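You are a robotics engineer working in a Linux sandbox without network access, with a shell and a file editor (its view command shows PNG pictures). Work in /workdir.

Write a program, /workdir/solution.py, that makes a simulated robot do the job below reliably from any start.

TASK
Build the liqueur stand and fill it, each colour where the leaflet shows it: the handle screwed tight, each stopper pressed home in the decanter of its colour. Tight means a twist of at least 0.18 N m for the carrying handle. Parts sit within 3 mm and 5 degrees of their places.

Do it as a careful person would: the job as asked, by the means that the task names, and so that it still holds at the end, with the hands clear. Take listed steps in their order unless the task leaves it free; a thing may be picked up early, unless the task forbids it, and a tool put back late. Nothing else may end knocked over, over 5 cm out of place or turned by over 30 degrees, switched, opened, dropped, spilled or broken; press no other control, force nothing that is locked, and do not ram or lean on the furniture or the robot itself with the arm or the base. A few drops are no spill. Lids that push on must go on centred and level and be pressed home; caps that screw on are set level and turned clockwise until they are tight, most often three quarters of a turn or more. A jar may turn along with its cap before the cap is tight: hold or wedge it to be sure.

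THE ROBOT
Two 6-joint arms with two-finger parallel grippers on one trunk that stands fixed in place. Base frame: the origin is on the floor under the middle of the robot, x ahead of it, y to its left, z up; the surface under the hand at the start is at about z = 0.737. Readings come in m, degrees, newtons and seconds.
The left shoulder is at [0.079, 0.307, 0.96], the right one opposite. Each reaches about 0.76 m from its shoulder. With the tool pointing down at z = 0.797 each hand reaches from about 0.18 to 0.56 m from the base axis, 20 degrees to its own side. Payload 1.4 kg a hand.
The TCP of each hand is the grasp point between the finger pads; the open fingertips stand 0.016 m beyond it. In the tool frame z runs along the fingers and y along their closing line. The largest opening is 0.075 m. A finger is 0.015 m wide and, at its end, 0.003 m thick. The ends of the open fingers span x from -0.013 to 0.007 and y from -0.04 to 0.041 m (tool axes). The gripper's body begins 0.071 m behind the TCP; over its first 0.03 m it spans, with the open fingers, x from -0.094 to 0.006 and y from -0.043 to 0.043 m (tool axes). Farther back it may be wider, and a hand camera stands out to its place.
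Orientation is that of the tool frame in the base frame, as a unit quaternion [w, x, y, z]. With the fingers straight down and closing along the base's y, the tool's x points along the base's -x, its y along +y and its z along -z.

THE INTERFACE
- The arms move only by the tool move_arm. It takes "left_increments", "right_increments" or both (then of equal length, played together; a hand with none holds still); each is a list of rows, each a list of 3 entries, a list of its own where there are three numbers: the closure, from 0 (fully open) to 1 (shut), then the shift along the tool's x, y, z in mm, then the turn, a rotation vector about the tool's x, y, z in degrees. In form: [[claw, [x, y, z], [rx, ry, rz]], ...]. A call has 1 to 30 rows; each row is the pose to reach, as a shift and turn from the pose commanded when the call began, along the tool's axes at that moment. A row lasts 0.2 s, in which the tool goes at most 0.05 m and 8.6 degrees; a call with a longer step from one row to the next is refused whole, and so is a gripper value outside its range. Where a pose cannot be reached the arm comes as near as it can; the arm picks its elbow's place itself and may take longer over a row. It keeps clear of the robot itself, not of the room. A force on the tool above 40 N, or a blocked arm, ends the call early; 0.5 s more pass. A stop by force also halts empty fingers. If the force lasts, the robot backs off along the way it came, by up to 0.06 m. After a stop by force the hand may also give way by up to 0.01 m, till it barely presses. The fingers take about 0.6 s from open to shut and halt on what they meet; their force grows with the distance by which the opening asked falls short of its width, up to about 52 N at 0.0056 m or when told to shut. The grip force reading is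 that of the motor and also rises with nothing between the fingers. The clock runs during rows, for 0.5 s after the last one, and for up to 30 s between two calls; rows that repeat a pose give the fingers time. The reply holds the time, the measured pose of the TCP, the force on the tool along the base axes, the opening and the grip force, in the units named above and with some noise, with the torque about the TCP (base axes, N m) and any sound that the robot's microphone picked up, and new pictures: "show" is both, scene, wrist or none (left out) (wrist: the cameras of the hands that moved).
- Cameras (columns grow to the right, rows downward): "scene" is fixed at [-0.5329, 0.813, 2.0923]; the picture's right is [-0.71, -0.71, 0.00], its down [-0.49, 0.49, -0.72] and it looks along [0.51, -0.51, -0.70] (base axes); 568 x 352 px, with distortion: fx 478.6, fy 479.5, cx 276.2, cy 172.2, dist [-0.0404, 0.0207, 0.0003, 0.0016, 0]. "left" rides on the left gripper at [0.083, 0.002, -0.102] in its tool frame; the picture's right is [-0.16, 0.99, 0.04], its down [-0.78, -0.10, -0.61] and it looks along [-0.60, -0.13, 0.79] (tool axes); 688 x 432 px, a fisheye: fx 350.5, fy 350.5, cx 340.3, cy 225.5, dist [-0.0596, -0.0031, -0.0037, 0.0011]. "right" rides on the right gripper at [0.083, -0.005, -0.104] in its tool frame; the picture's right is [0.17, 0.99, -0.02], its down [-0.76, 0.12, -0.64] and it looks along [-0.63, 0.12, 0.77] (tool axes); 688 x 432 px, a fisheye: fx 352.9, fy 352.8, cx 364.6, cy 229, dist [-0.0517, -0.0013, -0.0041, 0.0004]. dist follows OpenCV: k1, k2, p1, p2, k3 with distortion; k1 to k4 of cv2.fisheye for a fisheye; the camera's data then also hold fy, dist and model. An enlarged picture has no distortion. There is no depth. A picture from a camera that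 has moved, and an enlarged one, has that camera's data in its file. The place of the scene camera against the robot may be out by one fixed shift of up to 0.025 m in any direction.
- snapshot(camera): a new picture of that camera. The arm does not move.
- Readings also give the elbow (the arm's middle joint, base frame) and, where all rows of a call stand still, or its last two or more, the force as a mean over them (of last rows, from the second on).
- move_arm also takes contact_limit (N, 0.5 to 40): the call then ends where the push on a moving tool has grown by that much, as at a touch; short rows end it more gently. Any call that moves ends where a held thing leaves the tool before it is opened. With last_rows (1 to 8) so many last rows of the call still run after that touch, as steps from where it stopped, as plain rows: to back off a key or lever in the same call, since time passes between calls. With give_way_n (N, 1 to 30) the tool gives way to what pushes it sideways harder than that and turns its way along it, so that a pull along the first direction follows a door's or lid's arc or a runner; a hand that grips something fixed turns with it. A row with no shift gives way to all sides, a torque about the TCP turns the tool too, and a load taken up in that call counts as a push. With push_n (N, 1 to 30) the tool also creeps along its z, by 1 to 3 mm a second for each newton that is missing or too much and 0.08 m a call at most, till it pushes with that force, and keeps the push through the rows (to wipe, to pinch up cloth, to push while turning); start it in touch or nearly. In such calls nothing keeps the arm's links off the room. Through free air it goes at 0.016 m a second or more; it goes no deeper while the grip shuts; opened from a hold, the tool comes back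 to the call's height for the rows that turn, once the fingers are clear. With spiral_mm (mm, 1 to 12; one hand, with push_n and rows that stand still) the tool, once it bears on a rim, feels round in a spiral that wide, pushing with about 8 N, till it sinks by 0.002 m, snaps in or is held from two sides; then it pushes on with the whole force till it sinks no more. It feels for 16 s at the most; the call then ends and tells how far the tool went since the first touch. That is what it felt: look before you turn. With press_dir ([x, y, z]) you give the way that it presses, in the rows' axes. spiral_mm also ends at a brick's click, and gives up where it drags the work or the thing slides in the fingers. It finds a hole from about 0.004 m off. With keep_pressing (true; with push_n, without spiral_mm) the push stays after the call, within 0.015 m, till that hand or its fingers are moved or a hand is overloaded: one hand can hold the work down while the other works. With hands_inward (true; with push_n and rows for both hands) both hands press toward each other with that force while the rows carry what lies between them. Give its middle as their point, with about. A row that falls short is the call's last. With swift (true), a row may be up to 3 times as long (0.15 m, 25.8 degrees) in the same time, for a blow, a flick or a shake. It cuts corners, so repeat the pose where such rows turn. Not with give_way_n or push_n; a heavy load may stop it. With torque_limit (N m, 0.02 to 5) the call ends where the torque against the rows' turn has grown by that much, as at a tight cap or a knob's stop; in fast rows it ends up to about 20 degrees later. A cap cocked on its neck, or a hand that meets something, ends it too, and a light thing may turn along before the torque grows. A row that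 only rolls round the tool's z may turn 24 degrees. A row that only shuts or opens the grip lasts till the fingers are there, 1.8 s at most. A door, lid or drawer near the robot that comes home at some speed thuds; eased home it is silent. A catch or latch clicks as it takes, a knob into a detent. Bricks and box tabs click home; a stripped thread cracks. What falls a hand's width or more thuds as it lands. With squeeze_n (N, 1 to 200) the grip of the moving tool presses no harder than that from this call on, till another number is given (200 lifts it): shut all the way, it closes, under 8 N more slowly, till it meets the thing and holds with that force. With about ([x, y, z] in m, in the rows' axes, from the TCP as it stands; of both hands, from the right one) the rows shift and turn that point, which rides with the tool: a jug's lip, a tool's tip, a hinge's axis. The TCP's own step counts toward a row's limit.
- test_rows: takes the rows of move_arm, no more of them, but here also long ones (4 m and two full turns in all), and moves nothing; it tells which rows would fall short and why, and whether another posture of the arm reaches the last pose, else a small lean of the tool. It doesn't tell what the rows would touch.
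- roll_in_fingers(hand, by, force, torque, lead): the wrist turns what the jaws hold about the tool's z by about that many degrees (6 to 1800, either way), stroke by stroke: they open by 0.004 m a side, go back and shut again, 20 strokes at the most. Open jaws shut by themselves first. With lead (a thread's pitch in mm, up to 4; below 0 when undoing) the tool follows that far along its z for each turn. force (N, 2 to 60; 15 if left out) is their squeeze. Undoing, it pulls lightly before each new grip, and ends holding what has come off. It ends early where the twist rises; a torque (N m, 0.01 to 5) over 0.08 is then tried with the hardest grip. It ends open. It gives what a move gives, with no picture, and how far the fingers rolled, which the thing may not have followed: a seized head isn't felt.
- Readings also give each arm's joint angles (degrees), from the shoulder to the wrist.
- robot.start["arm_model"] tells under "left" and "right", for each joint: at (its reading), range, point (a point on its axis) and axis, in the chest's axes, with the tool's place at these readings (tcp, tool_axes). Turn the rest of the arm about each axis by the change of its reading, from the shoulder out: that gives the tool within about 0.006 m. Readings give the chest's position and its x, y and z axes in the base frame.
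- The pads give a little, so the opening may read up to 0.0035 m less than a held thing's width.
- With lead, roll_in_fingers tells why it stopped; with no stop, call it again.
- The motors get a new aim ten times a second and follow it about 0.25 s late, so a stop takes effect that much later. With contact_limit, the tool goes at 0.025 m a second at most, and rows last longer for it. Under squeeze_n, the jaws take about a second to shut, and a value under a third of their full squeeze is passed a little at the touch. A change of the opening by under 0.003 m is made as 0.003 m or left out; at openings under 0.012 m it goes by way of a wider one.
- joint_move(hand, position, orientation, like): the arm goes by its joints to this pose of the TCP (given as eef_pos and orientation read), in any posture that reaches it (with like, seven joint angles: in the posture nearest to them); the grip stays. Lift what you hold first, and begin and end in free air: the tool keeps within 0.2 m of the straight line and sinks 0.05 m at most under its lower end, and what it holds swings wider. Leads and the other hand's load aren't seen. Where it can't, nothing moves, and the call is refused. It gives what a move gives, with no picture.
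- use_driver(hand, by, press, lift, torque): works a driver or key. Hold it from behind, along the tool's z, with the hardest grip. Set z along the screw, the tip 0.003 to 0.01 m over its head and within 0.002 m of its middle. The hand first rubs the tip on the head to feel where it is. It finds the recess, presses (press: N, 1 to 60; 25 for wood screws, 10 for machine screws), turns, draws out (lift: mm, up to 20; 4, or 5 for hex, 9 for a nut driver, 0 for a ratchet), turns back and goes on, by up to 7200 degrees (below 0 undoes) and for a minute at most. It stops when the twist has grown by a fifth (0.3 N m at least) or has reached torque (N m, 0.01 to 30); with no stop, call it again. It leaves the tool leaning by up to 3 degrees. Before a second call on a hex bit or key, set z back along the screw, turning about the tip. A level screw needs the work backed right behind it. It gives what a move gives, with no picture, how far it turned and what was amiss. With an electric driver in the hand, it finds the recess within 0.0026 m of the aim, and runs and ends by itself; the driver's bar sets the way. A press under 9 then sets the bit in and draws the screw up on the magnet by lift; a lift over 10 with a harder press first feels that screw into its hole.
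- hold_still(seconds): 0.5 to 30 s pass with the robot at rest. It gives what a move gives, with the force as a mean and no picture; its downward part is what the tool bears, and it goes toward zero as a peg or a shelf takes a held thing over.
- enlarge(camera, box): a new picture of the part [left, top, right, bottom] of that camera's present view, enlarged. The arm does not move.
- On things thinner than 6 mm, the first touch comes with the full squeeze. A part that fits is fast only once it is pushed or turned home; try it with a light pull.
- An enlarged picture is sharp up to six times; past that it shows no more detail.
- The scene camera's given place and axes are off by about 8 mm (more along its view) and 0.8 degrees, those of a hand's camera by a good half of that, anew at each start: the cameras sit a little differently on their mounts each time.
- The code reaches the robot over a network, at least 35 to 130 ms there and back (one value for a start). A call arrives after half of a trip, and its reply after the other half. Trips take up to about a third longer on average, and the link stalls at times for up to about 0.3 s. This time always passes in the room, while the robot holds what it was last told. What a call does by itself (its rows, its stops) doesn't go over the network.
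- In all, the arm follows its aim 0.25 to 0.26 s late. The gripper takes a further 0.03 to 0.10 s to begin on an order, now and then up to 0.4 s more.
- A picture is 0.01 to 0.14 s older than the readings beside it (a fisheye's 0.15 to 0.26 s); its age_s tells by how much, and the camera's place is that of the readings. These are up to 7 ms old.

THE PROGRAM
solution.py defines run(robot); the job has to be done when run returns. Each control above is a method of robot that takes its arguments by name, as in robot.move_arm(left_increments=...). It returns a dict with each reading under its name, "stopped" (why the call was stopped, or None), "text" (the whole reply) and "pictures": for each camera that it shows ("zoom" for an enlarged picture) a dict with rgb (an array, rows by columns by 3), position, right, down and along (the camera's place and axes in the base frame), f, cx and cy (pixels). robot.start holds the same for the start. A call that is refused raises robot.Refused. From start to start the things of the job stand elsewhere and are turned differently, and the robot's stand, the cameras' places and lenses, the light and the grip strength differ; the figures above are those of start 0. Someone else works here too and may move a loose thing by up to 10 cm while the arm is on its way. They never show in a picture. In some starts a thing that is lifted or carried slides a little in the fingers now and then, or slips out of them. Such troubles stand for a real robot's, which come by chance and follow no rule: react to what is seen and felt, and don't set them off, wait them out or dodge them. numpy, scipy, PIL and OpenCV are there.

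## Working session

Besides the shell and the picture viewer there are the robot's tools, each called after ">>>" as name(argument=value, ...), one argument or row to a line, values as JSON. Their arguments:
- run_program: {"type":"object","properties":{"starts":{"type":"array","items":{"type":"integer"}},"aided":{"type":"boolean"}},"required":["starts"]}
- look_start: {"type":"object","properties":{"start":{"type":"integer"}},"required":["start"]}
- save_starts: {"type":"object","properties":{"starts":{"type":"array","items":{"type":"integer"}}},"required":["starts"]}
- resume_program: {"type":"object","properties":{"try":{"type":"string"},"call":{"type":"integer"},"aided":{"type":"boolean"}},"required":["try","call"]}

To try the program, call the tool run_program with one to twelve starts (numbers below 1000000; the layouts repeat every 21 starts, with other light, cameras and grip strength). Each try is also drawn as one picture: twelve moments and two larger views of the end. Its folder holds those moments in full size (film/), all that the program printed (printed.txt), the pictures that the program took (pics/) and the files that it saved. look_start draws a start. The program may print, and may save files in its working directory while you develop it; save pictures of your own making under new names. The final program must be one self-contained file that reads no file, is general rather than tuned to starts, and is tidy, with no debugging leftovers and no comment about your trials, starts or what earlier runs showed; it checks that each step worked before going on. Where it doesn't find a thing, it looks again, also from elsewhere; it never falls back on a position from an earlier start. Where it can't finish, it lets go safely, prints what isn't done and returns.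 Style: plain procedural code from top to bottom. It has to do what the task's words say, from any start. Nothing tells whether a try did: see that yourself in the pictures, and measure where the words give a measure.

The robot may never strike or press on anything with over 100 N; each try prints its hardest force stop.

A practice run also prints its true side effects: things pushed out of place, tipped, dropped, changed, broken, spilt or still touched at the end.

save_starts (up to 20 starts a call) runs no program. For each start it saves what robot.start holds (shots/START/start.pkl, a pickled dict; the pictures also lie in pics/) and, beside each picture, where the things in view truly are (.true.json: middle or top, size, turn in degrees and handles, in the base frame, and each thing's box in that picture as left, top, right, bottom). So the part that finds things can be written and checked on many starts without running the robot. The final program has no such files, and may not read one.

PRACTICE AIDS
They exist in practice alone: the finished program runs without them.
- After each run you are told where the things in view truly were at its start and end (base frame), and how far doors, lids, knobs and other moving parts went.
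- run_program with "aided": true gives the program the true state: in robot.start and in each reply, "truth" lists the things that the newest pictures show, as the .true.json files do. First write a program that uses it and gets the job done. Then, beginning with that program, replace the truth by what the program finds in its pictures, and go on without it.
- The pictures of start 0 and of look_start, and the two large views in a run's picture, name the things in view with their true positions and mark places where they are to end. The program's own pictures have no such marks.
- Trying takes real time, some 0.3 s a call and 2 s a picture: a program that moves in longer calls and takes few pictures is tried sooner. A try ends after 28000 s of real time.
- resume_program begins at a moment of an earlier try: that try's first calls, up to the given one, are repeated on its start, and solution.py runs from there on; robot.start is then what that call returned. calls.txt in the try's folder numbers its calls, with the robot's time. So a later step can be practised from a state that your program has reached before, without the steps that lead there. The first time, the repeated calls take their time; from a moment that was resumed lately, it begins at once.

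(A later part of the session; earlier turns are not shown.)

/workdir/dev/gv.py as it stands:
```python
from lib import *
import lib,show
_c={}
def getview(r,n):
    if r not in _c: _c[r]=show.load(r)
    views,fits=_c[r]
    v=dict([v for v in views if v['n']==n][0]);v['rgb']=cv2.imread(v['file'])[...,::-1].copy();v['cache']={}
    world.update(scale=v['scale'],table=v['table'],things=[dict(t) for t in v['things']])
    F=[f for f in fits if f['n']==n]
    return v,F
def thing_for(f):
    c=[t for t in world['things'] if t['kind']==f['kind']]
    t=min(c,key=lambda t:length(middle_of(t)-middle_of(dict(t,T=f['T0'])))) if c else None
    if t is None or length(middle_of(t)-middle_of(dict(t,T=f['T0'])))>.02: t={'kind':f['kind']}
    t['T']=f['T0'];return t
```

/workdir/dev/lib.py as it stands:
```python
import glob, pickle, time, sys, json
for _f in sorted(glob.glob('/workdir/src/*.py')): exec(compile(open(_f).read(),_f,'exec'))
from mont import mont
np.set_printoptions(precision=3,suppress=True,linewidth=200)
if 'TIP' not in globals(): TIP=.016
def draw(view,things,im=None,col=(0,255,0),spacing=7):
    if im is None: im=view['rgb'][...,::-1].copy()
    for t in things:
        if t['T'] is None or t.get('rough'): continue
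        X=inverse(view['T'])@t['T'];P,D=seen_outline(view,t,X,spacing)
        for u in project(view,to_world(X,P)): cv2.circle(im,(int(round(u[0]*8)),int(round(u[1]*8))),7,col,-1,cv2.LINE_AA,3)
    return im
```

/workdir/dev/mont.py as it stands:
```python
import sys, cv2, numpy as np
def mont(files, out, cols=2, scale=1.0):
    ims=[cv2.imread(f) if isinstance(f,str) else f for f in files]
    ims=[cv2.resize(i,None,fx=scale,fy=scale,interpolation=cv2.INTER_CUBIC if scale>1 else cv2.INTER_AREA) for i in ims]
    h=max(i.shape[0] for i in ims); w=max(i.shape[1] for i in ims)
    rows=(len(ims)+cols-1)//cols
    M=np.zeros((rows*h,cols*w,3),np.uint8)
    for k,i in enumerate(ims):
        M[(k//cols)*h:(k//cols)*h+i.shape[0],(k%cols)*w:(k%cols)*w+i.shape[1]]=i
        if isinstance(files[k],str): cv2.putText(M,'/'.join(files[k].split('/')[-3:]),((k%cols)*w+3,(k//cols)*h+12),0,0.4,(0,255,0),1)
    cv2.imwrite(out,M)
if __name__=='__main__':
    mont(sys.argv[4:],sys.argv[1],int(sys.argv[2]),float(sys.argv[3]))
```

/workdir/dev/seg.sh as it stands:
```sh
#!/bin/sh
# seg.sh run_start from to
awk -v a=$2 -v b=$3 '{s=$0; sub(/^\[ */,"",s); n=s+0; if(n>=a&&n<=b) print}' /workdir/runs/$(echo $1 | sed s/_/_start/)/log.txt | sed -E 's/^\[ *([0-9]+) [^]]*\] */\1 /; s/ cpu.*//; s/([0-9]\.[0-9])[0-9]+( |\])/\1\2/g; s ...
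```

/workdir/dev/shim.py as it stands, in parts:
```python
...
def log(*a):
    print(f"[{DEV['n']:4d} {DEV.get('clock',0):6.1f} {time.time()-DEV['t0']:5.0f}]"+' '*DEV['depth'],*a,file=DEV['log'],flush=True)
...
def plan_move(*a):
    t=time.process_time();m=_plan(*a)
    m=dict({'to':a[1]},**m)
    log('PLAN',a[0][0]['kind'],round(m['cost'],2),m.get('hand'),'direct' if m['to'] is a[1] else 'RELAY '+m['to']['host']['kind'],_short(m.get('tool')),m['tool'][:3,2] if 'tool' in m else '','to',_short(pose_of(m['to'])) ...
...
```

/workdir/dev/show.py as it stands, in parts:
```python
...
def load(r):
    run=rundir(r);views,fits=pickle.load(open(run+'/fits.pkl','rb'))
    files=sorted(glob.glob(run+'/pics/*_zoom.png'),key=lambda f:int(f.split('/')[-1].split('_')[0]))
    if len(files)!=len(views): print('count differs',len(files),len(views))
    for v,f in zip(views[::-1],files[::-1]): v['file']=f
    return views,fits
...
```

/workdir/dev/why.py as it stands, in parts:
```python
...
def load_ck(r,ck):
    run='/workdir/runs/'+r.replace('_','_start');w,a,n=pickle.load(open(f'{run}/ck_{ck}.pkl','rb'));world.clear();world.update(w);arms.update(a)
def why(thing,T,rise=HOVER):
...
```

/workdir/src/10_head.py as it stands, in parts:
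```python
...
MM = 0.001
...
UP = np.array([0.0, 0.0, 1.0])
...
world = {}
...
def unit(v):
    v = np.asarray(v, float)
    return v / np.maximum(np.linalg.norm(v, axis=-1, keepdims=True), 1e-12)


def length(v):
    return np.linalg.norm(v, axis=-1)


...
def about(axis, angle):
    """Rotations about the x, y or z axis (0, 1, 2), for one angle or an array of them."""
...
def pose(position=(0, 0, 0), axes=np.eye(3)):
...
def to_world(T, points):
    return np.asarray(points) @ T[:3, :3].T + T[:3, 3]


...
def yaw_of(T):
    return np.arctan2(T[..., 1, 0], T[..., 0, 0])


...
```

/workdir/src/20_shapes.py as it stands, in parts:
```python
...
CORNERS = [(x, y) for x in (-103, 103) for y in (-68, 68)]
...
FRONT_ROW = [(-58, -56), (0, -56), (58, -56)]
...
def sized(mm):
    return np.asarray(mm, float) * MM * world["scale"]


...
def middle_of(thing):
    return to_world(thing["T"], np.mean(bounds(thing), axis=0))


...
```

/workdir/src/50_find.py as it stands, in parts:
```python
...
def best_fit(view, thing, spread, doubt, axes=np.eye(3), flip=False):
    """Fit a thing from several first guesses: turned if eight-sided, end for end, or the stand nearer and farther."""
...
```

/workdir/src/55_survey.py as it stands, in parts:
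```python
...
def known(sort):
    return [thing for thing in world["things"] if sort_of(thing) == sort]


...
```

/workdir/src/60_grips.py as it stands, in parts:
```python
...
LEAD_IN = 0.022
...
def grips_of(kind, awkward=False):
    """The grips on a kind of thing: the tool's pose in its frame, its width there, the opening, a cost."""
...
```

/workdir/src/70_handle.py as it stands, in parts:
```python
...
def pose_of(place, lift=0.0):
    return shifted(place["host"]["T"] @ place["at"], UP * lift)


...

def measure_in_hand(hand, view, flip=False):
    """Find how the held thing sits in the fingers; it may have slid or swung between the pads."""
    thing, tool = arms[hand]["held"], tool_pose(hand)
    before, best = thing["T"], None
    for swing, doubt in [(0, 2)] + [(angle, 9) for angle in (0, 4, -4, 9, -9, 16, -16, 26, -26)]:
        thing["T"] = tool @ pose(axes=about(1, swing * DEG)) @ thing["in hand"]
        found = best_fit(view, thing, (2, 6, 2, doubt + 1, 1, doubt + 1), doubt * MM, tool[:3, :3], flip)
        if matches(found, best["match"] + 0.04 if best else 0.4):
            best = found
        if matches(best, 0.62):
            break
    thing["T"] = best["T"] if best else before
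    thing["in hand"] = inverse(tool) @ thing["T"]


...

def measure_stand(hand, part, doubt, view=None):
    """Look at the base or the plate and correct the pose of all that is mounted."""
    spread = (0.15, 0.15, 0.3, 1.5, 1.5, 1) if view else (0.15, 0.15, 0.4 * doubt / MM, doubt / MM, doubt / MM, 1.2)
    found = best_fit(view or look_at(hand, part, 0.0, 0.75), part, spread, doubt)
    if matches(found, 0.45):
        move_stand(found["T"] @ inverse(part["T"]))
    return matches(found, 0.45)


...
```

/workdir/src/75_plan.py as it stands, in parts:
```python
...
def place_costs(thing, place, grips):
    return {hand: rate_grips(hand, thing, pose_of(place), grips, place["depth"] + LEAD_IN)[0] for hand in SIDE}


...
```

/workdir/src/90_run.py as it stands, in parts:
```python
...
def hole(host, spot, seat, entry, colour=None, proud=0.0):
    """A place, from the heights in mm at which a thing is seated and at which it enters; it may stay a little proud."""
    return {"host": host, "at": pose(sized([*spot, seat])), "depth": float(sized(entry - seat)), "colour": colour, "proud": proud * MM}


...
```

```bash
cd /workdir/dev; ./seg.sh 030_178 274 283 | grep -v -E "have|in_hand|stand base|find_stand" | cut -c1-130 | uniq | head -50;  ./seg.sh 030_178 108 154 | grep -v -E "have|find_stand" | cut -c1-110 | uniq | awk '!(/in_hand|stand base/ && s[$1$2]++)' | head -60; cat > t1.py <<'E'
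from why import *
import lib
load_ck('030_185','562')
plate=known('plate')[0]
print(plate['T'][:3,3],np.degrees(yaw_of(plate['T'])),known('base')[0]['goal'][:3,3],np.degrees(yaw_of(known('base')[0]['goal'])))
for t in known('glass'):
  if not t.get('mounted'):
    print(t['colour'],middle_of(t));why(t,t['T'])
g=t=[t for t in known('glass') if not t.get('mounted')][0]
for spot in FRONT_ROW:
    p=hole(plate,spot,-27.2,5);print(spot,pose_of(p)[:3,3]);why(g,pose_of(p),p['depth']+LEAD_IN)
E
OMP_NUM_THREADS=1 python3 t1.py
```

```text
274 < lead_in False
274 > set_aside left
274 > lead_in left dict
278 glide l [0.9 3.8 -18.0] miss [2.9 -5.2 4.4] [-1.0 -0.6 -0.2] F [-0.7 0.7 1.7] [-0.0 0.0 -0.0] w 35.2 
279 glide l [-2.9 5.2 -4.4] miss [2.5 -2.7 4.2] [-1.1 -0.8 -0.0] F [3.5 -0.6 2.4] [-0.2 0.0 0.0] w 35.2 
280 glide l [-2.5 2.7 -4.2] miss [2.2 -2.4 3.7] [-0.9 -0.7 -0.] F [-0.5 0.5 2.4] [-0.3 0.0 0.0] w 35.2 
280 > sink left [612.4 155.8 767.0] dict 0
281 glide l [-2.7 2.6 -9.2] miss [3.5 -2.6 7.1] [-1.3 -0.8 -0.2] F [-6. 0.8 9.5] [-0.1 0.3 -0.0] w 35.4 
281 < sink False
282 glide l [0.0 0.1 16.8] miss [-4.8 3.2 -9.1] [0.9 1.5 0.1] F [2.9 -0.9 -4.8] [-0.0 -0.0 0.] w 35.4 
282 < lead_in False
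282 > lead_in left dict
108 glide l [0.9 -1.6 -18.1] miss [-1.7 -0.1 0.9] [0.4 0.1 -0.0] F [0.6 -0.8 1.2] [0.0 0.0 -0.0] w 15.6 
109 in_hand pillar 0.70/277 d [0.1 0.0 -0.2] [0.1 -0.3 57.2] foot [618.6 -47.6 28.7]
109 stand base 0.58/159 d [-0.6 1.4 0.9] [0.1 0.1 57.3] foot [547.5 -152.2 2.3]
110 glide l [-2.0 3.6 1.8] miss [-1.8 -0.2 -3.4] [0.4 0.3 0.] F [5.8 -3.5 -1.9] [0.0 0.0 -0.0] w 15.6 
111 glide l [1.8 0.2 3.4] miss [0.1 -0.3 -0.0] [0.1 -0.2 0.0] F [-9. 5. 0.1] [0.0 -0.0 -0.0] w 15.6 
112 in_hand pillar 0.71/276 d [-0.0 0.6 0.3] [-0.2 -0.2 57.2] foot [616.7 -43.6 30.8]
112 stand base 0.76/142 d [2.2 2.0 2.6] [0.3 0.3 57.2] foot [546.3 -147.9 6.5]
113 glide l [2.4 1.2 2.3] miss [0.8 -0.8 1.6] [-0.0 -0.3 0.1] F [-5.6 3.3 0.8] [-0.0 -0.0 -0.0] w 15.6 
114 in_hand pillar 0.73/275 d [-0.2 -0.6 -0.1] [-0.2 0.0 57.3] foot [619.8 -44.0 34.6]
114 stand base 0.78/147 d [-0.6 0.6 -1.8] [0.6 0.2 57.2] foot [545.3 -147.4 4.6]
115 glide l [-2.1 2.3 -3.1] miss [-0.4 0.3 -1.4] [0.2 0.0 0.2] F [4.5 -3.6 -1.8] [0.0 0.0 0.] w 15.6 
115 > sink left [615.7 -42.4 780.5] dict 4
116 glide l [0. -0.1 -10.0] miss [2.4 -1.5 4.0] [-0.3 -0.6 0.1] F [-5.4 3.2 2.7] [0.0 0.1 0.0] w 15.6 
117 glide l [-4.3 2.6 1.5] miss [2.6 -1.1 -0.1] [-0.2 -0.5 0.2] F [6.6 -3.3 -1.6] [0.0 -0.0 0.0] w 15.6 
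118 glide l [-2.6 1.1 -5.4] miss [2.9 -1.5 4.4] [-0.5 -0.8 0.1] F [-4.1 2.4 2.9] [0. 0.0 0.0] w 15.6 
119 glide l [-1.1 1.7 1.6] miss [0.3 -0.6 -0.6] [-0.1 -0.1 0.2] F [-2. 0.4 -1.6] [-0.0 -0.0 0.0] w 15.6 
120 glide l [-0.3 0.6 -5.4] miss [2.0 -1.5 4.1] [-0.3 -0.4 0.1] F [-2.8 1.1 2.5] [-0.0 0.0 0.0] w 15.6 
121 glide l [-5.9 2.7 1.5] miss [1.9 -0.8 0.0] [-0.3 -0.3 0.1] F [4.8 -3.5 -1.4] [-0.0 -0.0 0.0] w 15.6 
122 glide l [-1.9 0.8 -5.8] miss [2.3 -0.8 4.3] [-0.4 -0.7 0.1] F [1.1 -0.9 1.9] [0.0 0.1 0.0] w 15.6 
123 glide l [0.3 -3.6 1.6] miss [1.9 0.9 1.9] [-0.1 -0.1 0.0] F [-5. 3.5 -0.3] [-0.0 -0.0 -0.0] w 15.6 
124 glide l [-1.9 -0.9 -7.8] miss [2.1 -0.5 4.5] [-0.3 -0.4 -0.0] F [-1.4 0.8 2.] [0.0 0.0 -0.0] w 15.6 
124 < sink False
125 glide l [0.0 0.0 20.7] miss [0.0 -0.2 -1.8] [0. 0. 0.] F [-6.3 3.8 -0.9] [-0.0 -0.0 0.0] w 15.6 
127 in_hand pillar 0.74/279 d [0.2 0.2 -0.1] [0.3 0.0 57.2] foot [618.3 -41.0 49.3]
128 stand base 0.68/336 d [3.5 -5.0 -2.8] [-0.0 0.1 57.3] foot [548.4 -152.2 2.0]
129 glide l [2.0 -5.4 -20.7] miss [-0.5 0.8 2.7] [-0.0 -0.0 -0.2] F [-0.8 0.9 0.4] [0.0 0.0 -0.0] w 15.6 
130 glide l [0.5 -0.8 -2.7] miss [0.7 0.3 0.9] [-0.0 -0.1 -0.1] F [4.6 -2.3 0.3] [0.0 0.0 -0.0] w 15.6 
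131 in_hand pillar 0.74/279 d [-0.1 -0. 0.0] [-0.0 0.0 57.3] foot [621.2 -46.1 29.6]
131 stand base 0.67/161 d [-2.9 2.4 1.8] [0.4 0.0 57.2] foot [545.2 -149.8 3.9]
132 glide l [-4.6 2.6 1.5] miss [-0.6 0.6 -2.7] [0.1 0.3 -0.1] F [7.4 -3.7 -2.4] [0. 0.0 -0.0] w 15.6 
133 glide l [0.6 -0.6 2.7] miss [0.6 -0.5 0.1] [0.0 0.2 -0.1] F [-2. 2.2 -0.8] [0.0 0.0 -0.0] w 15.6 
134 in_hand pillar 0.75/277 d [-0.0 -0.2 0.1] [0.1 0.0 57.3] foot [617.0 -44.3 31.4]
134 stand base 0.72/152 d [-0.5 -0.1 0.8] [0.4 0.2 57.2] foot [543.0 -149.2 5.3]
135 glide l [-1.4 0.4 0.7] miss [0.9 0.0 -1.4] [-0.1 -0. 0.0] F [6.5 -2.9 -1.7] [0.0 0.0 0.0] w 15.6 
136 in_hand pillar 0.73/277 d [0.0 -0.0 -0.1] [-0.0 0.0 57.3] foot [616.7 -43.7 30.6]
136 stand base 0.72/148 d [0.5 -0.2 -0.0] [0.4 0.2 57.2] foot [542.8 -149.3 5.5]
136 > sink left [612.2 -38.2 785.2] dict 8
137 glide l [-1.5 -0.0 -9.7] miss [1.5 -0.8 3.5] [-0.3 -0.4 0.1] F [-4.7 2.7 1.5] [0.0 0.0 -0.0] w 15.6 
138 glide l [-3.4 2.0 1.5] miss [2.1 -0.7 -0.1] [-0.3 -0.5 0.1] F [5.5 -3. -2.3] [-0.0 -0.1 0.0] w 15.6 
139 glide l [-2.1 0.7 -4.9] miss [2.3 -0.7 3.6] [-0.3 -0.6 0.2] F [1.1 -0.6 2.3] [0.0 0.0 -0.0] w 15.6 
140 glide l [-3.3 -0.7 1.5] miss [1.9 0.0 -0.8] [-0.2 -0.4 0.1] F [-1. 0.5 -1.8] [-0.0 0.0 -0.0] w 15.6 
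141 glide l [-1.9 -0.0 -4.4] miss [2.4 -0.1 3.5] [-0.3 -0.7 0.2] F [-2.5 2.3 2.] [0.0 0.0 -0.0] w 15.6 
142 glide l [1.0 2.2 1.5] miss [0.5 -0.8 1.3] [-0.1 -0.4 0.4] F [-0.6 -0.6 -0.1] [-0.0 -0.0 0.0] w 15.6 
143 glide l [-0.5 0.8 -6.4] miss [2.0 -0.0 3.5] [-0.3 -0.6 0.5] F [-4.8 2.5 1.8] [0.0 0.0 0.0] w 15.6 
144 glide l [-7.2 1.0 1.5] miss [3.1 -0.1 -0.4] [-0.2 -0.6 0.4] F [6.2 -4.6 -1.4] [-0.0 0.0 -0.0] w 15.6 
145 glide l [-3.1 0.1 -4.6] miss [2.8 -1.2 3.8] [-0.3 -0.8 0.3] F [2.4 -2.2 1.1] [0.0 0.0 -0.0] w 15.6 
146 glide l [1.0 -3.7 1.6] miss [1.8 0.2 1.8] [-0.2 -0.4 0.2] F [-5.7 5.1 1.] [-0.0 -0.0 -0.0] w 15.6 
147 glide l [-1.8 -0.2 -7.2] miss [2.1 -0.8 3.2] [-0.2 -0.4 0.1] F [-4.7 3.8 3.1] [0.0 0.1 -0.0] w 15.6 
148 glide l [-1.6 7.9 1.5] miss [1.8 -0.7 0.2] [-0.1 -0.5 0.6] F [5.9 -3.9 -2.2] [-0.0 -0.0 0.0] w 15.6 
149 glide l [-1.8 0.7 -5.0] miss [1.5 -0.7 3.6] [-0.0 -0.5 0.5] F [-4.4 2.5 1.8] [0.0 0.0 0.0] w 15.6 
150 glide l [-7.2 -4.6 1.5] miss [2.5 -0.3 -0.3] [-0.0 -0.3 -0.0] F [3.5 -2.8 -1.4] [0.0 -0.0 -0.0] w 15.6 
151 glide l [-2.5 0.3 -4.9] miss [2.9 -0.8 3.5] [-0.3 -0.7 -0.0] F [2.3 -1.3 1.5] [0.0 0.0 0.] w 15.6 
152 glide l [5.6 1. 1.6] miss [1.0 -0.4 1.6] [0. -0.2 0.3] F [-6.6 3.7 -0.2] [0.0 -0.0 0.0] w 15.6 
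153 glide l [-1.0 0.4 -6.7] miss [1.8 -0.5 2.9] [-0.0 -0.3 0.3] F [-1.1 0.6 0.7] [0. 0.0 0.0] w 15.6 
154 glide l [-2.8 0.5 -9.4] miss [3.2 -1.1 4.8] [-0.4 -0.8 0.3] F [0.2 0.2 1.3] [-0.0 -0.0 -0.0] w 15.6 
154 < sink True
154 < lead_in True
[0.597 0.029 0.781] 99.36797943231501 [0.601 0.028 0.734] -72.6916473887284
blue [ 0.481 -0.039  0.76 ]
left table ok 8964 reach 2182 best leeway 62.1 rise 1995 61.6 [trunk 9] [base 100] [glass 204] [glass 205] [plate 235] [pillar 112] [handle 161] free 1690 cost 0.19537901834101684
right table ok 8964 reach 3722 best leeway 59.8 rise 3598 59.8 [base 15] [glass 1] [pillar 49] [glass 140] [plate 85] [decanter 20] [glass 15] free 3410 cost 0.16785786994699606
blue [ 0.564 -0.158  0.76 ]
left table ok 9007 reach 192 best leeway 39.8 rise 189 39.5 [base 28] [glass 12] [glass 76] [plate 37] [glass 12] free 76 cost 0.4106979602684227
right table ok 8978 reach 2805 best leeway 61.0 rise 2487 61.0 [base 56] [glass 15] [glass 175] [pillar 125] [glass 1] [plate 139] [glass 83] [handle 77] free 2244 cost 0.19185745765422632
blue [ 0.665 -0.249  0.76 ]
left table ok 9019 reach 0 best leeway -12.4 rise 0 -12.4  cost inf
right table ok 8983 reach 789 best leeway 57.5 rise 743 57.5 [glass 67] [decanter 21] free 670 cost 0.27352039734774086
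(-58, -56) [ 0.658 -0.017  0.755]
left table ok 10620 reach 408 best leeway 48.5 rise 370 48.5 [base 143] [glass 47] [pillar 7] [glass 132] [plate 241] [glass 6] [handle 362] free 6 cost 2.753817114721104
right table ok 10512 reach 492 best leeway 50.9 rise 460 50.9 [base 59] [glass 34] [pillar 7] [glass 97] [plate 141] [glass 4] [handle 221] free 102 cost 0.4744455851245807
(0, -56) [0.649 0.037 0.755]
left table ok 10620 reach 656 best leeway 54.4 rise 584 54.1 [base 99] [glass 7] [glass 47] [plate 234] [rest 11] [pillar 72] [glass 11] [handle 556] free 16 cost 0.9498423809839176
right table ok 10512 reach 356 best leeway 47.9 rise 322 47.9 [base 90] [glass 4] [pillar 79] [glass 11] [plate 173] [glass 41] [handle 322] free 0 cost inf
(58, -56) [0.64  0.091 0.755]
left table ok 10620 reach 935 best leeway 59.5 rise 849 59.5 [base 78] [glass 58] [stopper 4] [pillar 5] [glass 23] [plate 264] [rest 47] [rack 35] [pillar 3] [glass 12] [handle 307] free 344 cost 0.35069922385337904
right table ok 10512 reach 226 best leeway 39.8 rise 206 39.6 [base 95] [glass 39] [glass 4] [plate 151] [glass 90] [handle 199] free 7 cost 2.2034365460301455
```

```bash
cd /workdir/dev; python3 show.py a 4 0.5 '030_178:n in (107,109,112,128)'; cat > t1.py <<'E'
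from why import *
import lib
load_ck('030_185','562')
plate=known('plate')[0]
T=[t for t in known('glass') if not t.get('mounted')]
p=hole(plate,(0,-56),-27.2,5)
G=grips_of('glass',True)
c=place_costs(T[0],p,G)['left']
for i in np.flatnonzero(np.isfinite(c)): print(i,c[i].round(2),G['cost'][i],G['T'][i][:3,2],G['T'][i][:3,0],G['T'][i][:3,3])
print(plan_move(T,p,[])['cost'])
for t in world['things']: print(t['kind'],middle_of(t),t['T'][:3,2], t.get('mounted'))
E
OMP_NUM_THREADS=1 python3 t1.py; ./seg.sh 030_185 268 326 | grep -E "push|MOVE|stand plate|sits_in" | awk '!(/stand plate/ && s[$1$2]++)'| cut -c1-130
```

```text
4
101 2.03 0.7 [ 0.924  0.    -0.383] [-0.383  0.    -0.924] [-0.01   0.     0.049]
138 1.35 1.5 [ 0.924  0.    -0.383] [-0.383  0.    -0.924] [-0.012  0.     0.05 ]
212 2.17 1.25 [ 0.924  0.    -0.383] [-0.383  0.    -0.924] [-0.007  0.     0.048]
249 1.21 1.7 [ 0.924  0.    -0.383] [-0.383  0.    -0.924] [-0.01   0.     0.049]
286 0.95 2.5 [ 0.924  0.    -0.383] [-0.383  0.    -0.924] [-0.012  0.     0.05 ]
323 5.3 1.0 [ 0.924  0.    -0.383] [-0.383  0.    -0.924] [-0.003  0.     0.05 ]
360 2.56 1.25 [ 0.924  0.    -0.383] [-0.383  0.    -0.924] [-0.007  0.     0.052]
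397 1.29 1.7 [ 0.924  0.    -0.383] [-0.383  0.    -0.924] [-0.01   0.     0.053]
398 2.4 1.7 [ 0.966  0.    -0.259] [-0.259  0.    -0.966] [-0.011  0.     0.052]
434 0.97 2.5 [ 0.924  0.    -0.383] [-0.383  0.    -0.924] [-0.012  0.     0.054]
435 1.58 2.5 [ 0.966  0.    -0.259] [-0.259  0.    -0.966] [-0.013  0.     0.052]
inf
base [0.597 0.027 0.768] [0. 0. 1.] True
glass [0.545 0.02  0.781] [0. 0. 1.] True
glass [ 0.481 -0.039  0.76 ] [-0.001  0.     1.   ] None
stopper [0.558 0.252 0.746] [ 0.136  0.991 -0.003] None
pillar [ 0.55  -0.078  0.771] [0. 0. 1.] True
pillar [ 0.675 -0.057  0.771] [0. 0. 1.] True
pillar [0.644 0.134 0.765] [0. 0. 1.] True
glass [0.536 0.074 0.781] [-0. -0.  1.] True
glass [ 0.564 -0.158  0.76 ] [-0.     0.004  1.   ] None
plate [0.597 0.029 0.783] [0. 0. 1.] True
rest [0.693 0.283 0.744] [0. 0. 1.] None
leaflet [ 0.95  -0.097  0.881] [ 0.007 -0.004  1.   ] None
decanter [ 0.673 -0.162  0.789] [0.002 0.003 1.   ] None
decanter [ 0.748 -0.411  0.789] [ 0.001 -0.003  1.   ] None
rack [0.515 0.312 0.742] [0.003 0.    1.   ] None
stopper [0.468 0.388 0.746] [-0.872  0.489 -0.001] None
pillar [0.518 0.113 0.766] [0. 0. 1.] True
glass [ 0.554 -0.034  0.781] [0. 0. 1.] True
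glass [ 0.665 -0.249  0.76 ] [0.002 0.003 1.   ] None
handle [0.598 0.029 0.841] [0. 0. 1.] True
268 stand plate 0.81/660 d [0.0 -1.1 0.7] [0.0 0.0 57.3] foot [603.8 30.7 47.5]
274 push [600.5 31.8 785.9] [-39.5 0.3] [-0.1 0.2 -0.6 0.7 0. 0.4] [-4.7 3.6 0.1] [-0.0 -0.0 -0.0]
275 push [600.3 30.9 785.6] [-39.7 0.2] [-0.1 0.1 -0.4 0.3 -0.5 1.] [-0.3 1.5 2.9] [-0.2 0.4 -0.4]
276 push [600.2 31.1 786.5] [-39.6 0.3] [-0.1 0. -0.7 0.6 -1.1 1.4] [-1.7 1.3 4.2] [-0.2 0.5 -0.4]
277 push [599.9 30.7 786.7] [-39.7 0.3] [-0.1 -0.3 -0.3 0.1 -1.9 2.5] [6.8 -1.4 5.5] [-0.1 0.6 -0.7]
278 push [601.5 30.8 786.8] [-39.9 0.3] [-0. -0.3 -0.2 -0.4 -2.2 3.1] [1.7 0.8 5.3] [-0.2 0.5 -0.7]
279 push [601. 30.0 786.5] [-39.8 0.4] [-0. -0.2 -0.6 -0.4 -2.4 3.5] [-3.8 4.1 5.8] [-0.2 0.2 -0.8]
280 push [601.0 30.6 786.1] [-39.9 0.4] [-0.1 -0. -1. -0.5 -2.1 3.6] [-8.6 7. 6.6] [-0.3 0.2 -1.]
281 push [599.9 29.6 786.4] [-40.0 0.5] [-0.2 0. -1.1 -0.5 -1.6 3.5] [-1. 3.2 8.2] [-0.4 0.3 -1.1]
282 push [600.0 31.1 786.3] [-39.8 0.4] [-0.1 -0. -1. -0.5 -1.4 3.5] [-6.2 4.9 4.6] [-0.1 0.1 -0.8]
283 push [599.3 30.1 786.0] [-39.8 0.5] [-0.1 -0. -1. -0.6 -1.4 3.7] [-7.6 6.8 6.1] [-0.2 0.0 -1.0]
284 push [599.7 30.5 786.2] [-39.8 0.4] [0. -0.2 -0.7 -1. -1.5 4.] [-7.4 6.3 5.6] [-0.0 0.1 -0.9]
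285 push [598.5 29.6 786.0] [-39.9 0.5] [-0. -0.3 -0.5 -1. -1.1 3.8] [-4.1 6. 6.8] [-0.2 0.2 -0.9]
286 push [598.2 28.9 786.2] [-39.8 0.4] [-0. -0.4 -0.3 -1.1 -1. 3.7] [-5.3 5.4 6.] [-0.2 0.1 -0.8]
287 push [597.6 28.7 786.3] [-39.8 0.5] [-0.1 -0.5 -0.2 -1. -0.8 3.6] [-5.1 5.4 5.3] [-0.0 0.1 -0.8]
288 push [597.9 28.4 786.1] [-39.6 0.5] [-0.1 -0. -1.3 0.2 -0.7 3.] [-7.2 5.8 6.7] [-0.3 0.0 -0.9]
289 push [598.1 28.9 786.4] [-40.1 0.3] [-0.1 -0.5 -0.2 -0.8 -0.2 3.] [4. -3.5 9.1] [-0.1 0.6 -0.7]
290 push [597.5 27.0 787.5] [-39.9 0.4] [-0.1 0.1 -0.6 0.6 -0.3 0.1] [2.6 -2.3 4.5] [-0.5 0.0 -0.4]
294 > sits_in left platewood dict
295 sits_in plate 0.90/407 d [0.1 0.5 -0.8] [-0.0 0.1 57.3] foot [601.0 29.2 47.3]
295 sits_in plate 0.90/407 d [0.1 0.5 -0.8] [-0.0 0.1 57.3] foot [601.0 29.2 47.3]
295 sits_in plate 0.90/407 d [0.1 0.5 -0.9] [-0.0 0.1 57.3] foot [601.0 29.2 47.2]
295 sits_in plate 0.90/407 d [0.4 -0.2 0.4] [-0.0 0.1 57.3] foot [601.0 29.2 47.3]
295 sits_in plate 0.90/406 d [0.4 -0.2 0.4] [-0. 0.1 57.3] foot [601.0 29.2 47.3]
295 sits_in plate 0.90/405 d [0.4 -0.2 0.3] [-0.0 0.1 57.3] foot [601.0 29.2 47.2]
295 < sits_in True
299 stand plate 0.76/656 d [1.7 -1.6 -0.4] [0.0 0.1 57.3] foot [602.7 27.5 46.8]
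305 push [599.4 25.9 787.2] [-37.0 0.0] [-0.1 -0.5 0.9 -0.7 -0. 0.] [4.7 3.9 0.7] [-0.0 -0.1 -0.1]
306 push [599.4 25.8 787.0] [-36.8 -0.0] [0. -0. -0.3 0.3 -0.2 0.1] [-6. -4.2 0.9] [0.0 -0.1 -0.0]
307 push [599.2 25.9 787.2] [-37.0 0.0] [0.1 0. -0.4 0.5 -0.4 0.2] [5.5 6.2 0.1] [-0.1 -0.1 -0.1]
308 push [599.3 25.9 786.9] [-37.1 -0.0] [0.1 0. -0.5 0.5 -0.7 0.3] [3.2 4. 2.] [-0.0 -0.2 -0.1]
309 push [598.9 26.9 786.8] [-37.0 0.0] [0.1 0.2 -0.7 0.6 -0.7 0.3] [1.7 4. 2.9] [-0.3 -0.3 -0.2]
310 push [598.8 26.8 787.1] [-37.2 0.1] [0.1 -0. -0.3 0.1 -0.9 0.6] [2.6 4.7 1.] [-0.3 -0.1 -0.2]
311 push [597.8 26.7 787.] [-37. 0.2] [-0. -0.2 0.1 0. -0.6 0.6] [-12.7 -7.5 2.1] [-0.0 -0.2 -0.1]
312 push [598.5 26.4 787.2] [-37.2 -0.0] [0. -0.5 0.6 -0.5 -0.7 0.3] [3.6 3.6 2.] [-0.3 -0.1 -0.2]
313 push [598.3 26.6 787.] [-37.1 0.0] [0.1 -0.6 0.9 -0.7 -0.8 0.3] [5.6 6. 2.9] [-0.3 0.1 -0.2]
314 push [598.3 26.8 787.3] [-36.9 -0.0] [0.1 -0.3 0.1 -0. -1.1 0.5] [-6.2 -3.5 2.4] [-0.0 -0.1 -0.2]
315 push [597.9 26.9 787.3] [-37.1 0.2] [0. -0.5 0.4 -0.2 -0.9 0.5] [5.2 5.6 3.7] [-0.4 0.1 -0.4]
316 push [598.0 26.4 786.9] [-37.1 0.1] [0.1 -0.5 0.5 -0.2 -1.2 1.] [2.8 3.4 3.6] [-0.3 0.0 -0.3]
317 push [597.7 27.0 787.2] [-37.0 0.0] [0.1 -0.3 0.1 0.1 -1.3 1.1] [-8.3 -4.5 2.8] [-0.1 -0.1 -0.3]
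318 push [597.9 26.6 787.3] [-37.2 0.0] [0.1 -0.5 0.5 -0.2 -1.8 1.6] [4.6 4.8 4.1] [-0.4 0.2 -0.5]
319 push [597.8 26.8 787.2] [-37.0 0.1] [0.1 -0.4 0.1 0.2 -1.9 1.8] [-1.3 1.6 4.2] [-0.3 -0.1 -0.6]
320 push [597.8 26.7 787.2] [-37.2 0.1] [0.1 -0.5 0.5 -0.2 -1.9 1.9] [0.2 0.7 5.6] [-0.4 0.2 -0.6]
321 push [597.8 26.3 788.2] [-37.2 0.1] [-0. -0.2 0.3 -0.1 -0.2 0.3] [-5.4 -2.6 -0.9] [-0.0 -0.0 -0.1]
325 > sits_in right platewood dict
326 sits_in plate 0.87/591 d [-0.0 0.0 -2.0] [0.0 0.1 57.3] foot [601.8 29.5 46.5]
326 sits_in plate 0.88/591 d [-0.0 0.0 -1.9] [0.0 0.0 57.3] foot [601.8 29.5 46.5]
326 sits_in plate 0.87/589 d [-0.0 0.0 -2.1] [0.0 0.1 57.3] foot [601.8 29.5 46.4]
326 sits_in plate 0.88/590 d [-0.1 -0.1 -0.4] [0.0 0.1 57.3] foot [601.8 29.5 46.4]
326 sits_in plate 0.88/591 d [-0.1 -0.1 -0.3] [0.0 0.1 57.3] foot [601.8 29.5 46.5]
326 sits_in plate 0.87/589 d [-0.1 -0.1 -0.5] [0.0 0.1 57.3] foot [601.8 29.5 46.4]
326 < sits_in True
326 MOVE handle 1.7 right plate [568.6 -392.8 755.7] [0.2 0.0 -0.9] [0.5 0.8 0.1] grip [-7.9 0. 96.4] 43
```

View /workdir/v/a.png

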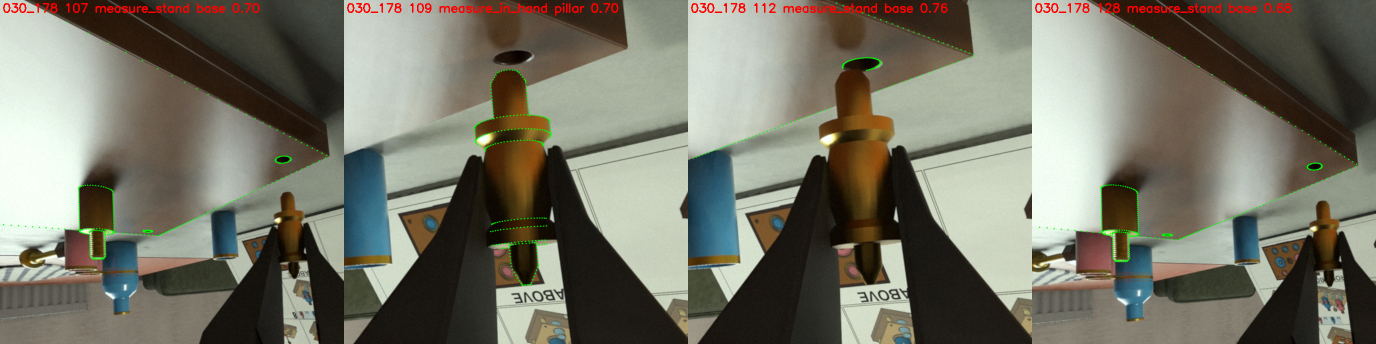

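```bash
cd /workdir/dev; cat > sk.py <<'E'
import re,glob,sys,collections
res=collections.defaultdict(list)
for r in sys.argv[1:]:
  for f in sorted(glob.glob(f'/workdir/runs/{r}_start*/log.txt')):
    kind=None;on=False
    for l in open(f):
        m=re.search(r'MOVE (\w+) \S+ \w+ (\w+)',l)
        if m: kind=m.group(1)+'>'+m.group(2)
        if '> sink' in l: on=True;n=0;c=l[1:].split()[0]
        elif '< sink' in l: on=False;res[kind].append((n,'False' in l,f.split('/')[3].replace('start',''),c))
        elif on and 'glide' in l: n+=1
for k,v in res.items():
    C=collections.Counter(x[0] for x in v);m=C.most_common(1)[0][0]
    print(k,sorted(C.items()),[x for x in v if x[1] or x[0]>m+3])
E
python3 sk.py 027 029 030
```

```text
glass>table [(1, 7)] []
pillar>base [(2, 72), (4, 10), (6, 3), (8, 2), (9, 7), (10, 6), (12, 1), (14, 2), (17, 1), (18, 2)] [(9, True, '027_151', '136'), (6, False, '027_151', '232'), (10, True, '027_161', '265'), (17, True, '027_163', '132'), (8, False, '027_164', '150'), (9, True, '027_166', '159'), (6, False, '029_152', '130'), (8, False, '029_152', '165'), (10, False, '029_153', '140'), (9, True, '029_156', '230'), (14, False, '029_156', '250'), (9, True, '029_162', '155'), (14, False, '029_162', '175'), (9, True, '029_165', '143'), (12, False, '029_167', '115'), (9, True, '029_184', '151'), (18, False, '029_184', '168'), (10, False, '029_184', '210'), (9, True, '030_178', '115'), (18, False, '030_178', '136'), (10, False, '030_182', '202'), (6, False, '030_185', '200'), (10, True, '030_187', '205'), (10, False, '030_205', '209')]
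plate>table [(1, 6)] []
plate>base [(1, 8), (3, 23)] [(1, True, '030_178', '280'), (1, True, '030_178', '287'), (1, True, '030_178', '294'), (1, True, '030_178', '301'), (1, True, '030_178', '308'), (1, True, '030_178', '315'), (1, True, '030_178', '322')]
handle>plate [(1, 4), (2, 19), (4, 3), (8, 1)] [(8, False, '029_159', '236')]
glass>plate [(3, 115), (5, 2)] []
decanter>plate [(3, 36), (5, 1), (7, 1), (10, 1)] [(7, False, '029_153', '552'), (10, True, '030_187', '623')]
stopper>decanter [(1, 3), (2, 35), (6, 1)] [(6, False, '029_156', '710')]
pillar>table [(1, 5)] []
stopper>table [(1, 9)] []
decanter>table [(1, 3)] []
handle>table [(1, 3)] []
```

```bash
cd /workdir/dev; sed -n '/^def fit/,/^def [a-eg-z]/p' shim.py | head -30; cat > t2.py <<'E'
from gv import *
import glob,pickle
SP={'now':(0.15,0.15,0.3,1.5,1.5,1),'flat':(0.02,0.02,0.3,1.5,1.5,1),'z.3':(0.15,0.15,0.3,1.5,1.5,.3),'flat z.3':(0.03,0.03,0.3,1.5,1.5,.3),'tight':(0.1,0.1,0.15,.5,.5,.5),'tighter':(0.05,0.05,0.1,.25,.25,.25)}
rows=[]
def level(T): return pose(T[:3,3],about(2,yaw_of(T)))
for d in sorted(glob.glob('/workdir/runs/029_*')+glob.glob('/workdir/runs/030_*')):
    r=d.split('/')[-1].replace('start','');views,fits=show.load(r)
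    wide=None;close=[];last=None
    for v in views:
        F=[f for f in fits if f['n']==v['n']]
        S=[f for f in F if f['by']=='measure_stand' and f['kind']=='base'];H=[f for f in F if f['by']=='measure_in_hand' and f['kind']=='pillar']
        P=[f for f in F if f['by']=='sits_in' and f['kind']=='pillar']
        if S and not H: wide=max(S,key=lambda f:f['match'])
        if S and H: close.append((v['n'],wide,max(S,key=lambda f:f['match'])))
        if P and close:
            p=max(P,key=lambda f:f['match'])['T'];p=to_world(p,UP*.012)
            for n,w,s in close[-1:]+close[:1]:
                vv,_=getview(r,n);base=known('base')[0]
                c=min((sized([*c,22.3]) for c in CORNERS),key=lambda c:length(to_world(w['T'],c)-p))
                if length(to_world(w['T'],c)-p)>.02: continue
                ray=unit(p-vv['T'][:3,3]);a=unit(ray*[1,1,0]);A=np.array([a,np.cross(UP,a),UP])
                row={'r':r,'n':n,'el':np.degrees(np.arcsin(-ray[2])),'wide':A@(to_world(level(w['T']),c)-p)*1e3,'wide at':A@(to_world(w['T'],c)-p)*1e3,'run':A@(to_world(level(s['T']),c)-p)*1e3,'run at':A@(to_world(s['T'],c)-p)*1e3}
                for k,sp in SP.items():
                    base['T']=level(w['T']);f=best_fit(vv,base,sp,4*MM)
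                    row[k]=A@(to_world(level(f['T']),c)-p)*1e3;row[k+' at']=A@(to_world(f['T'],c)-p)*1e3;row[k+' m']=np.array([f['match']]*3)
                rows.append(row)
            close=[]
pickle.dump(rows,open('/tmp/rows.pkl','wb'))
print(len(rows),np.percentile([r['el'] for r in rows],[0,25,50,75,100]))
for k in rows[0]:
    if k in('r','n','el'):continue
    X=np.array([r[k] for r in rows]);print(k.ljust(12),X.mean(0).round(2),X.std(0).round(2),np.abs(X).max(0).round(1),X.min(0).round(2) if k.endswith(' m') else '')
E
time OMP_NUM_THREADS=1 python3 t2.py
```

```text
def fit(view,thing,*a,**k):
    f=_fit(view,thing,*a,**k)
    if f:
        fr=sys._getframe(1)
        while fr.f_code.co_name in('best_fit','resting_fit','<genexpr>','<listcomp>','w','best_of'): fr=fr.f_back
        c=f['centre'];d=((f['T']@c)[:3,3]-(thing['T']@c)[:3,3])*1000
        DEV['fits'].append(dict(n=view['n'],kind=thing['kind'],T0=thing['T'],T=f['T'],X=f['X'],match=f['match'],by=fr.f_code.co_name,pix=project(view,to_world(f['X'],seen_outline(view,thing,f['X'],7)[0])).astype(np.float32)))
        if DEV.get('fitlog',1) and fr.f_code.co_name not in('scan','discover'): log('  fit',fr.f_code.co_name,thing['kind'],f"{f['match']:.2f}/{f['count']}",'d',d,'axis',np.degrees(f['T'][:3,2]),'foot',(f['T'][:3,3]-[0,0,world['table']])*1000)
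    return f
def glide(hand,T,*a,**k):
128 [ 8.324 26.159 40.065 59.443 77.661]
wide         [-0.13  0.52 -0.99] [1.31 1.29 0.71] [4.9 6.5 2.9] 
wide at      [-0.12  0.53 -0.99] [1.3  1.29 0.71] [4.9 6.5 2.8] 
run          [-0.57  0.29 -0.44] [1.3  1.05 1.64] [5.3 4.  4.5] 
run at       [-0.56  0.31 -0.45] [1.27 1.04 1.43] [5.2 4.1 4.5] 
now          [-0.52  0.33 -0.45] [1.23 1.17 1.46] [4.9 6.  4.1] 
now at       [-0.52  0.35 -0.46] [1.2  1.15 1.3 ] [4.8 6.  3.9] 
now m        [0.8 0.8 0.8] [0.08 0.08 0.08] [0.9 0.9 0.9] [0.36 0.36 0.36]
flat         [-0.38  0.35 -0.62] [1.04 1.15 1.32] [3.3 6.  4.5] 
flat at      [-0.38  0.35 -0.62] [1.03 1.15 1.32] [3.3 6.  4.5] 
flat m       [0.79 0.79 0.79] [0.09 0.09 0.09] [0.9 0.9 0.9] [0.36 0.36 0.36]
z.3          [-0.2   0.33 -0.72] [1.19 1.13 1.67] [3.  5.9 4.8] 
z.3 at       [-0.2   0.35 -0.65] [1.15 1.13 1.36] [2.9 5.9 4.7] 
z.3 m        [0.8 0.8 0.8] [0.09 0.09 0.09] [0.9 0.9 0.9] [0.35 0.35 0.35]
flat z.3     [-0.24  0.36 -0.68] [0.96 1.14 1.37] [3.3 5.9 4.8] 
flat z.3 at  [-0.24  0.36 -0.68] [0.96 1.14 1.35] [3.3 5.9 4.8] 
flat z.3 m   [0.79 0.79 0.79] [0.09 0.09 0.09] [0.9 0.9 0.9] [0.35 0.35 0.35]
tight        [-0.21  0.37 -0.76] [1.39 1.27 1.6 ] [3.6 8.5 5.4] 
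tight at     [-0.21  0.38 -0.74] [1.37 1.27 1.46] [3.7 8.6 5.2] 
tight m      [0.8 0.8 0.8] [0.08 0.08 0.08] [0.9 0.9 0.9] [0.36 0.36 0.36]
tighter      [-0.32  0.38 -0.67] [1.28 1.21 1.5 ] [6.2 7.6 5.4] 
tighter at   [-0.32  0.38 -0.66] [1.27 1.21 1.47] [6.3 7.6 5.3] 
tighter m    [0.78 0.78 0.78] [0.09 0.09 0.09] [0.9 0.9 0.9] [0.36 0.36 0.36]
real	3m34.294s
user	3m19.177s
sys	0m14.314s
```

```bash
cd /workdir/dev; cat > t3.py <<'E'
import pickle,re,glob,numpy as np
np.set_printoptions(precision=1,suppress=True)
rows=pickle.load(open('/tmp/rows.pkl','rb'))
S={}
for f in sorted(glob.glob(f'/workdir/runs/029_start*/log.txt')+glob.glob(f'/workdir/runs/030_start*/log.txt')):
    on=False;r=f.split('/')[3].replace('start','')
    for l in open(f):
        if '> sink' in l: on=True;n=0;c=int(l[1:].split()[0])
        elif '< sink' in l: on=False;S.setdefault(r,[]).append((c,n,'False' in l))
        elif on and 'glide' in l: n+=1
out=[]
for a,b in zip(rows[::2],rows[1::2]):
    s=[x for x in S[b['r']] if x[0]>=b['n']][0]
    out.append((b['el'],s[1],b['r'],b['n'],a['run'],b['run'],b['wide'],b['flat z.3']))
for o in sorted(out,key=lambda o:o[0]):
    if o[1]>2: print(round(o[0]),*o[1:])
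print([round(o[0]) for o in sorted(out,key=lambda o:o[0]) if o[1]<=2])
X=np.array([o[4] for o in out if o[1]<=2]);print(X.mean(0),X.std(0))
E
python3 t3.py; grep -n "pillar\"\|\"base\"" ../src/20_shapes.py | cut -c1-260
```

```text
9 10 030_182 200 [-1.4  1.6  1.1] [-0.7  1.1  0.6] [0.5 1.6 0.1] [-0.5  1.   0.6]
19 6 029_152 130 [-0.3  0.4 -1.7] [-0.3  0.4 -1.7] [-0.   1.5 -1.1] [-1.   0.4 -1.4]
20 9 030_178 109 [-5.3 -1.6  3.5] [-4.4 -1.4  1.6] [ 0.8 -1.8 -0.9] [-1.  -1.3 -0.3]
25 4 030_205 176 [ 0.8  1.8 -4.3] [ 0.4  1.8 -4.1] [-1.6  1.8 -2.9] [-0.1  1.7 -3.4]
26 4 030_187 124 [ 1.7 -0.5 -2.1] [ 1.5 -0.7 -1.9] [-0.3 -0.4 -1.2] [ 1.7 -0.7 -1.5]
26 4 030_178 179 [ 2.1  0.6 -1.8] [ 1.9  0.5 -1.6] [ 0.   0.8 -0.6] [ 1.6  0.5 -1.2]
27 9 029_162 150 [-3.5 -1.1  1.6] [-1.8  0.5  0.3] [-0.1 -0.3 -1.4] [ 0.7  0.3 -1.6]
28 9 029_184 145 [-3.4 -1.   2.6] [-2.6  0.6  1.1] [ 1.4  1.  -1.7] [-0.6  1.  -0.6]
33 10 029_153 138 [ 1.1  1.1 -2. ] [ 1.1  1.5 -2.3] [-1.2  1.8 -0.7] [ 1.   1.5 -1.9]
34 10 029_184 208 [ 1.3  0.5 -1.9] [ 0.7  1.3 -1.7] [-0.5  2.2 -0.6] [ 0.8  1.2 -1.7]
36 10 030_205 207 [ 0.4  0.6 -1.8] [ 0.4  0.8 -1.3] [-0.6  0.3 -0.5] [ 0.6  0.9 -1.2]
39 6 030_185 200 [ 0.4  0.2 -1.4] [ 0.4  0.2 -1.4] [ 0.5  0.3 -1.8] [ 0.9  0.2 -1.8]
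40 4 030_178 206 [-0.  -0.2 -0.4] [-0.  -0.2 -0.4] [-0.1  0.7 -0.6] [ 0.2 -0.1 -0.6]
44 12 029_167 115 [-0.   1.6 -2.2] [-0.   1.6 -2.2] [ 0.4  1.8 -2.8] [ 0.1  1.6 -2.3]
47 4 029_165 225 [ 0.9 -0.3 -2.8] [ 0.5 -0.  -1.9] [-0.3  1.3 -0.7] [-0.   0.1 -1.2]
59 9 029_156 226 [-2.4 -0.3  3.3] [-1.9  1.   2.1] [ 0.   1.4 -0.9] [-2.   1.   1.9]
60 4 030_183 176 [0.1 0.7 1.6] [0.6 1.  1.5] [ 3.2 -0.3 -1.1] [0.6 1.  1.4]
70 8 029_152 160 [-1.1  0.5  3.6] [-3.2  4.   3.2] [-4.9  6.1 -1.2] [-1.1  3.7 -1.2]
71 9 029_165 138 [ 1.   1.5 -3.6] [-1.1  2.1  1.6] [-0.2  2.6 -2.2] [ 0.9  1.9 -2.2]
77 10 030_187 200 [-0.4 -0.1  3.7] [ 0.5  1.1 -4.5] [ 0.1  0.7 -0.5] [-0.5 -0.   3.4]
[11, 14, 19, 20, 20, 20, 20, 23, 24, 26, 26, 26, 26, 29, 31, 31, 34, 38, 40, 40, 42, 43, 44, 46, 57, 58, 59, 59, 59, 59, 59, 59, 60, 60, 60, 60, 60, 60, 60, 61, 63, 66, 67, 73]
[-0.7  0.1 -0.3] [1.  0.9 1.4]
6:    "pillar": [(0, 2.5), (2.2, 4), (12, 4), (12, 8.5), (15, 8.5), (17, 6.5), (21, 7.5), (30, 7.5), (34, 6.5),
21:SLAB = {"base": (121.8, 86.8, 22.3), "plate": (115, 81, 5), "rack": (139, 25, 24), "tipped rack": (139, 12, 50)}
27:    "base": [(x, y, 4.35) for x, y in CORNERS],
68:        return np.array([[-a, -b, 0], [a, b, height_of("post") if kind == "base" else c]])
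124:    if kind == "base":
203:    return parts + (turned_outline("post", eye, step * 0.6) if kind == "base" else [])
218:    plan = on_plan(np.array([(-1, -1), (1, -1), (1, 1), (-1, 1)]) * SLAB["base"][:2])
```

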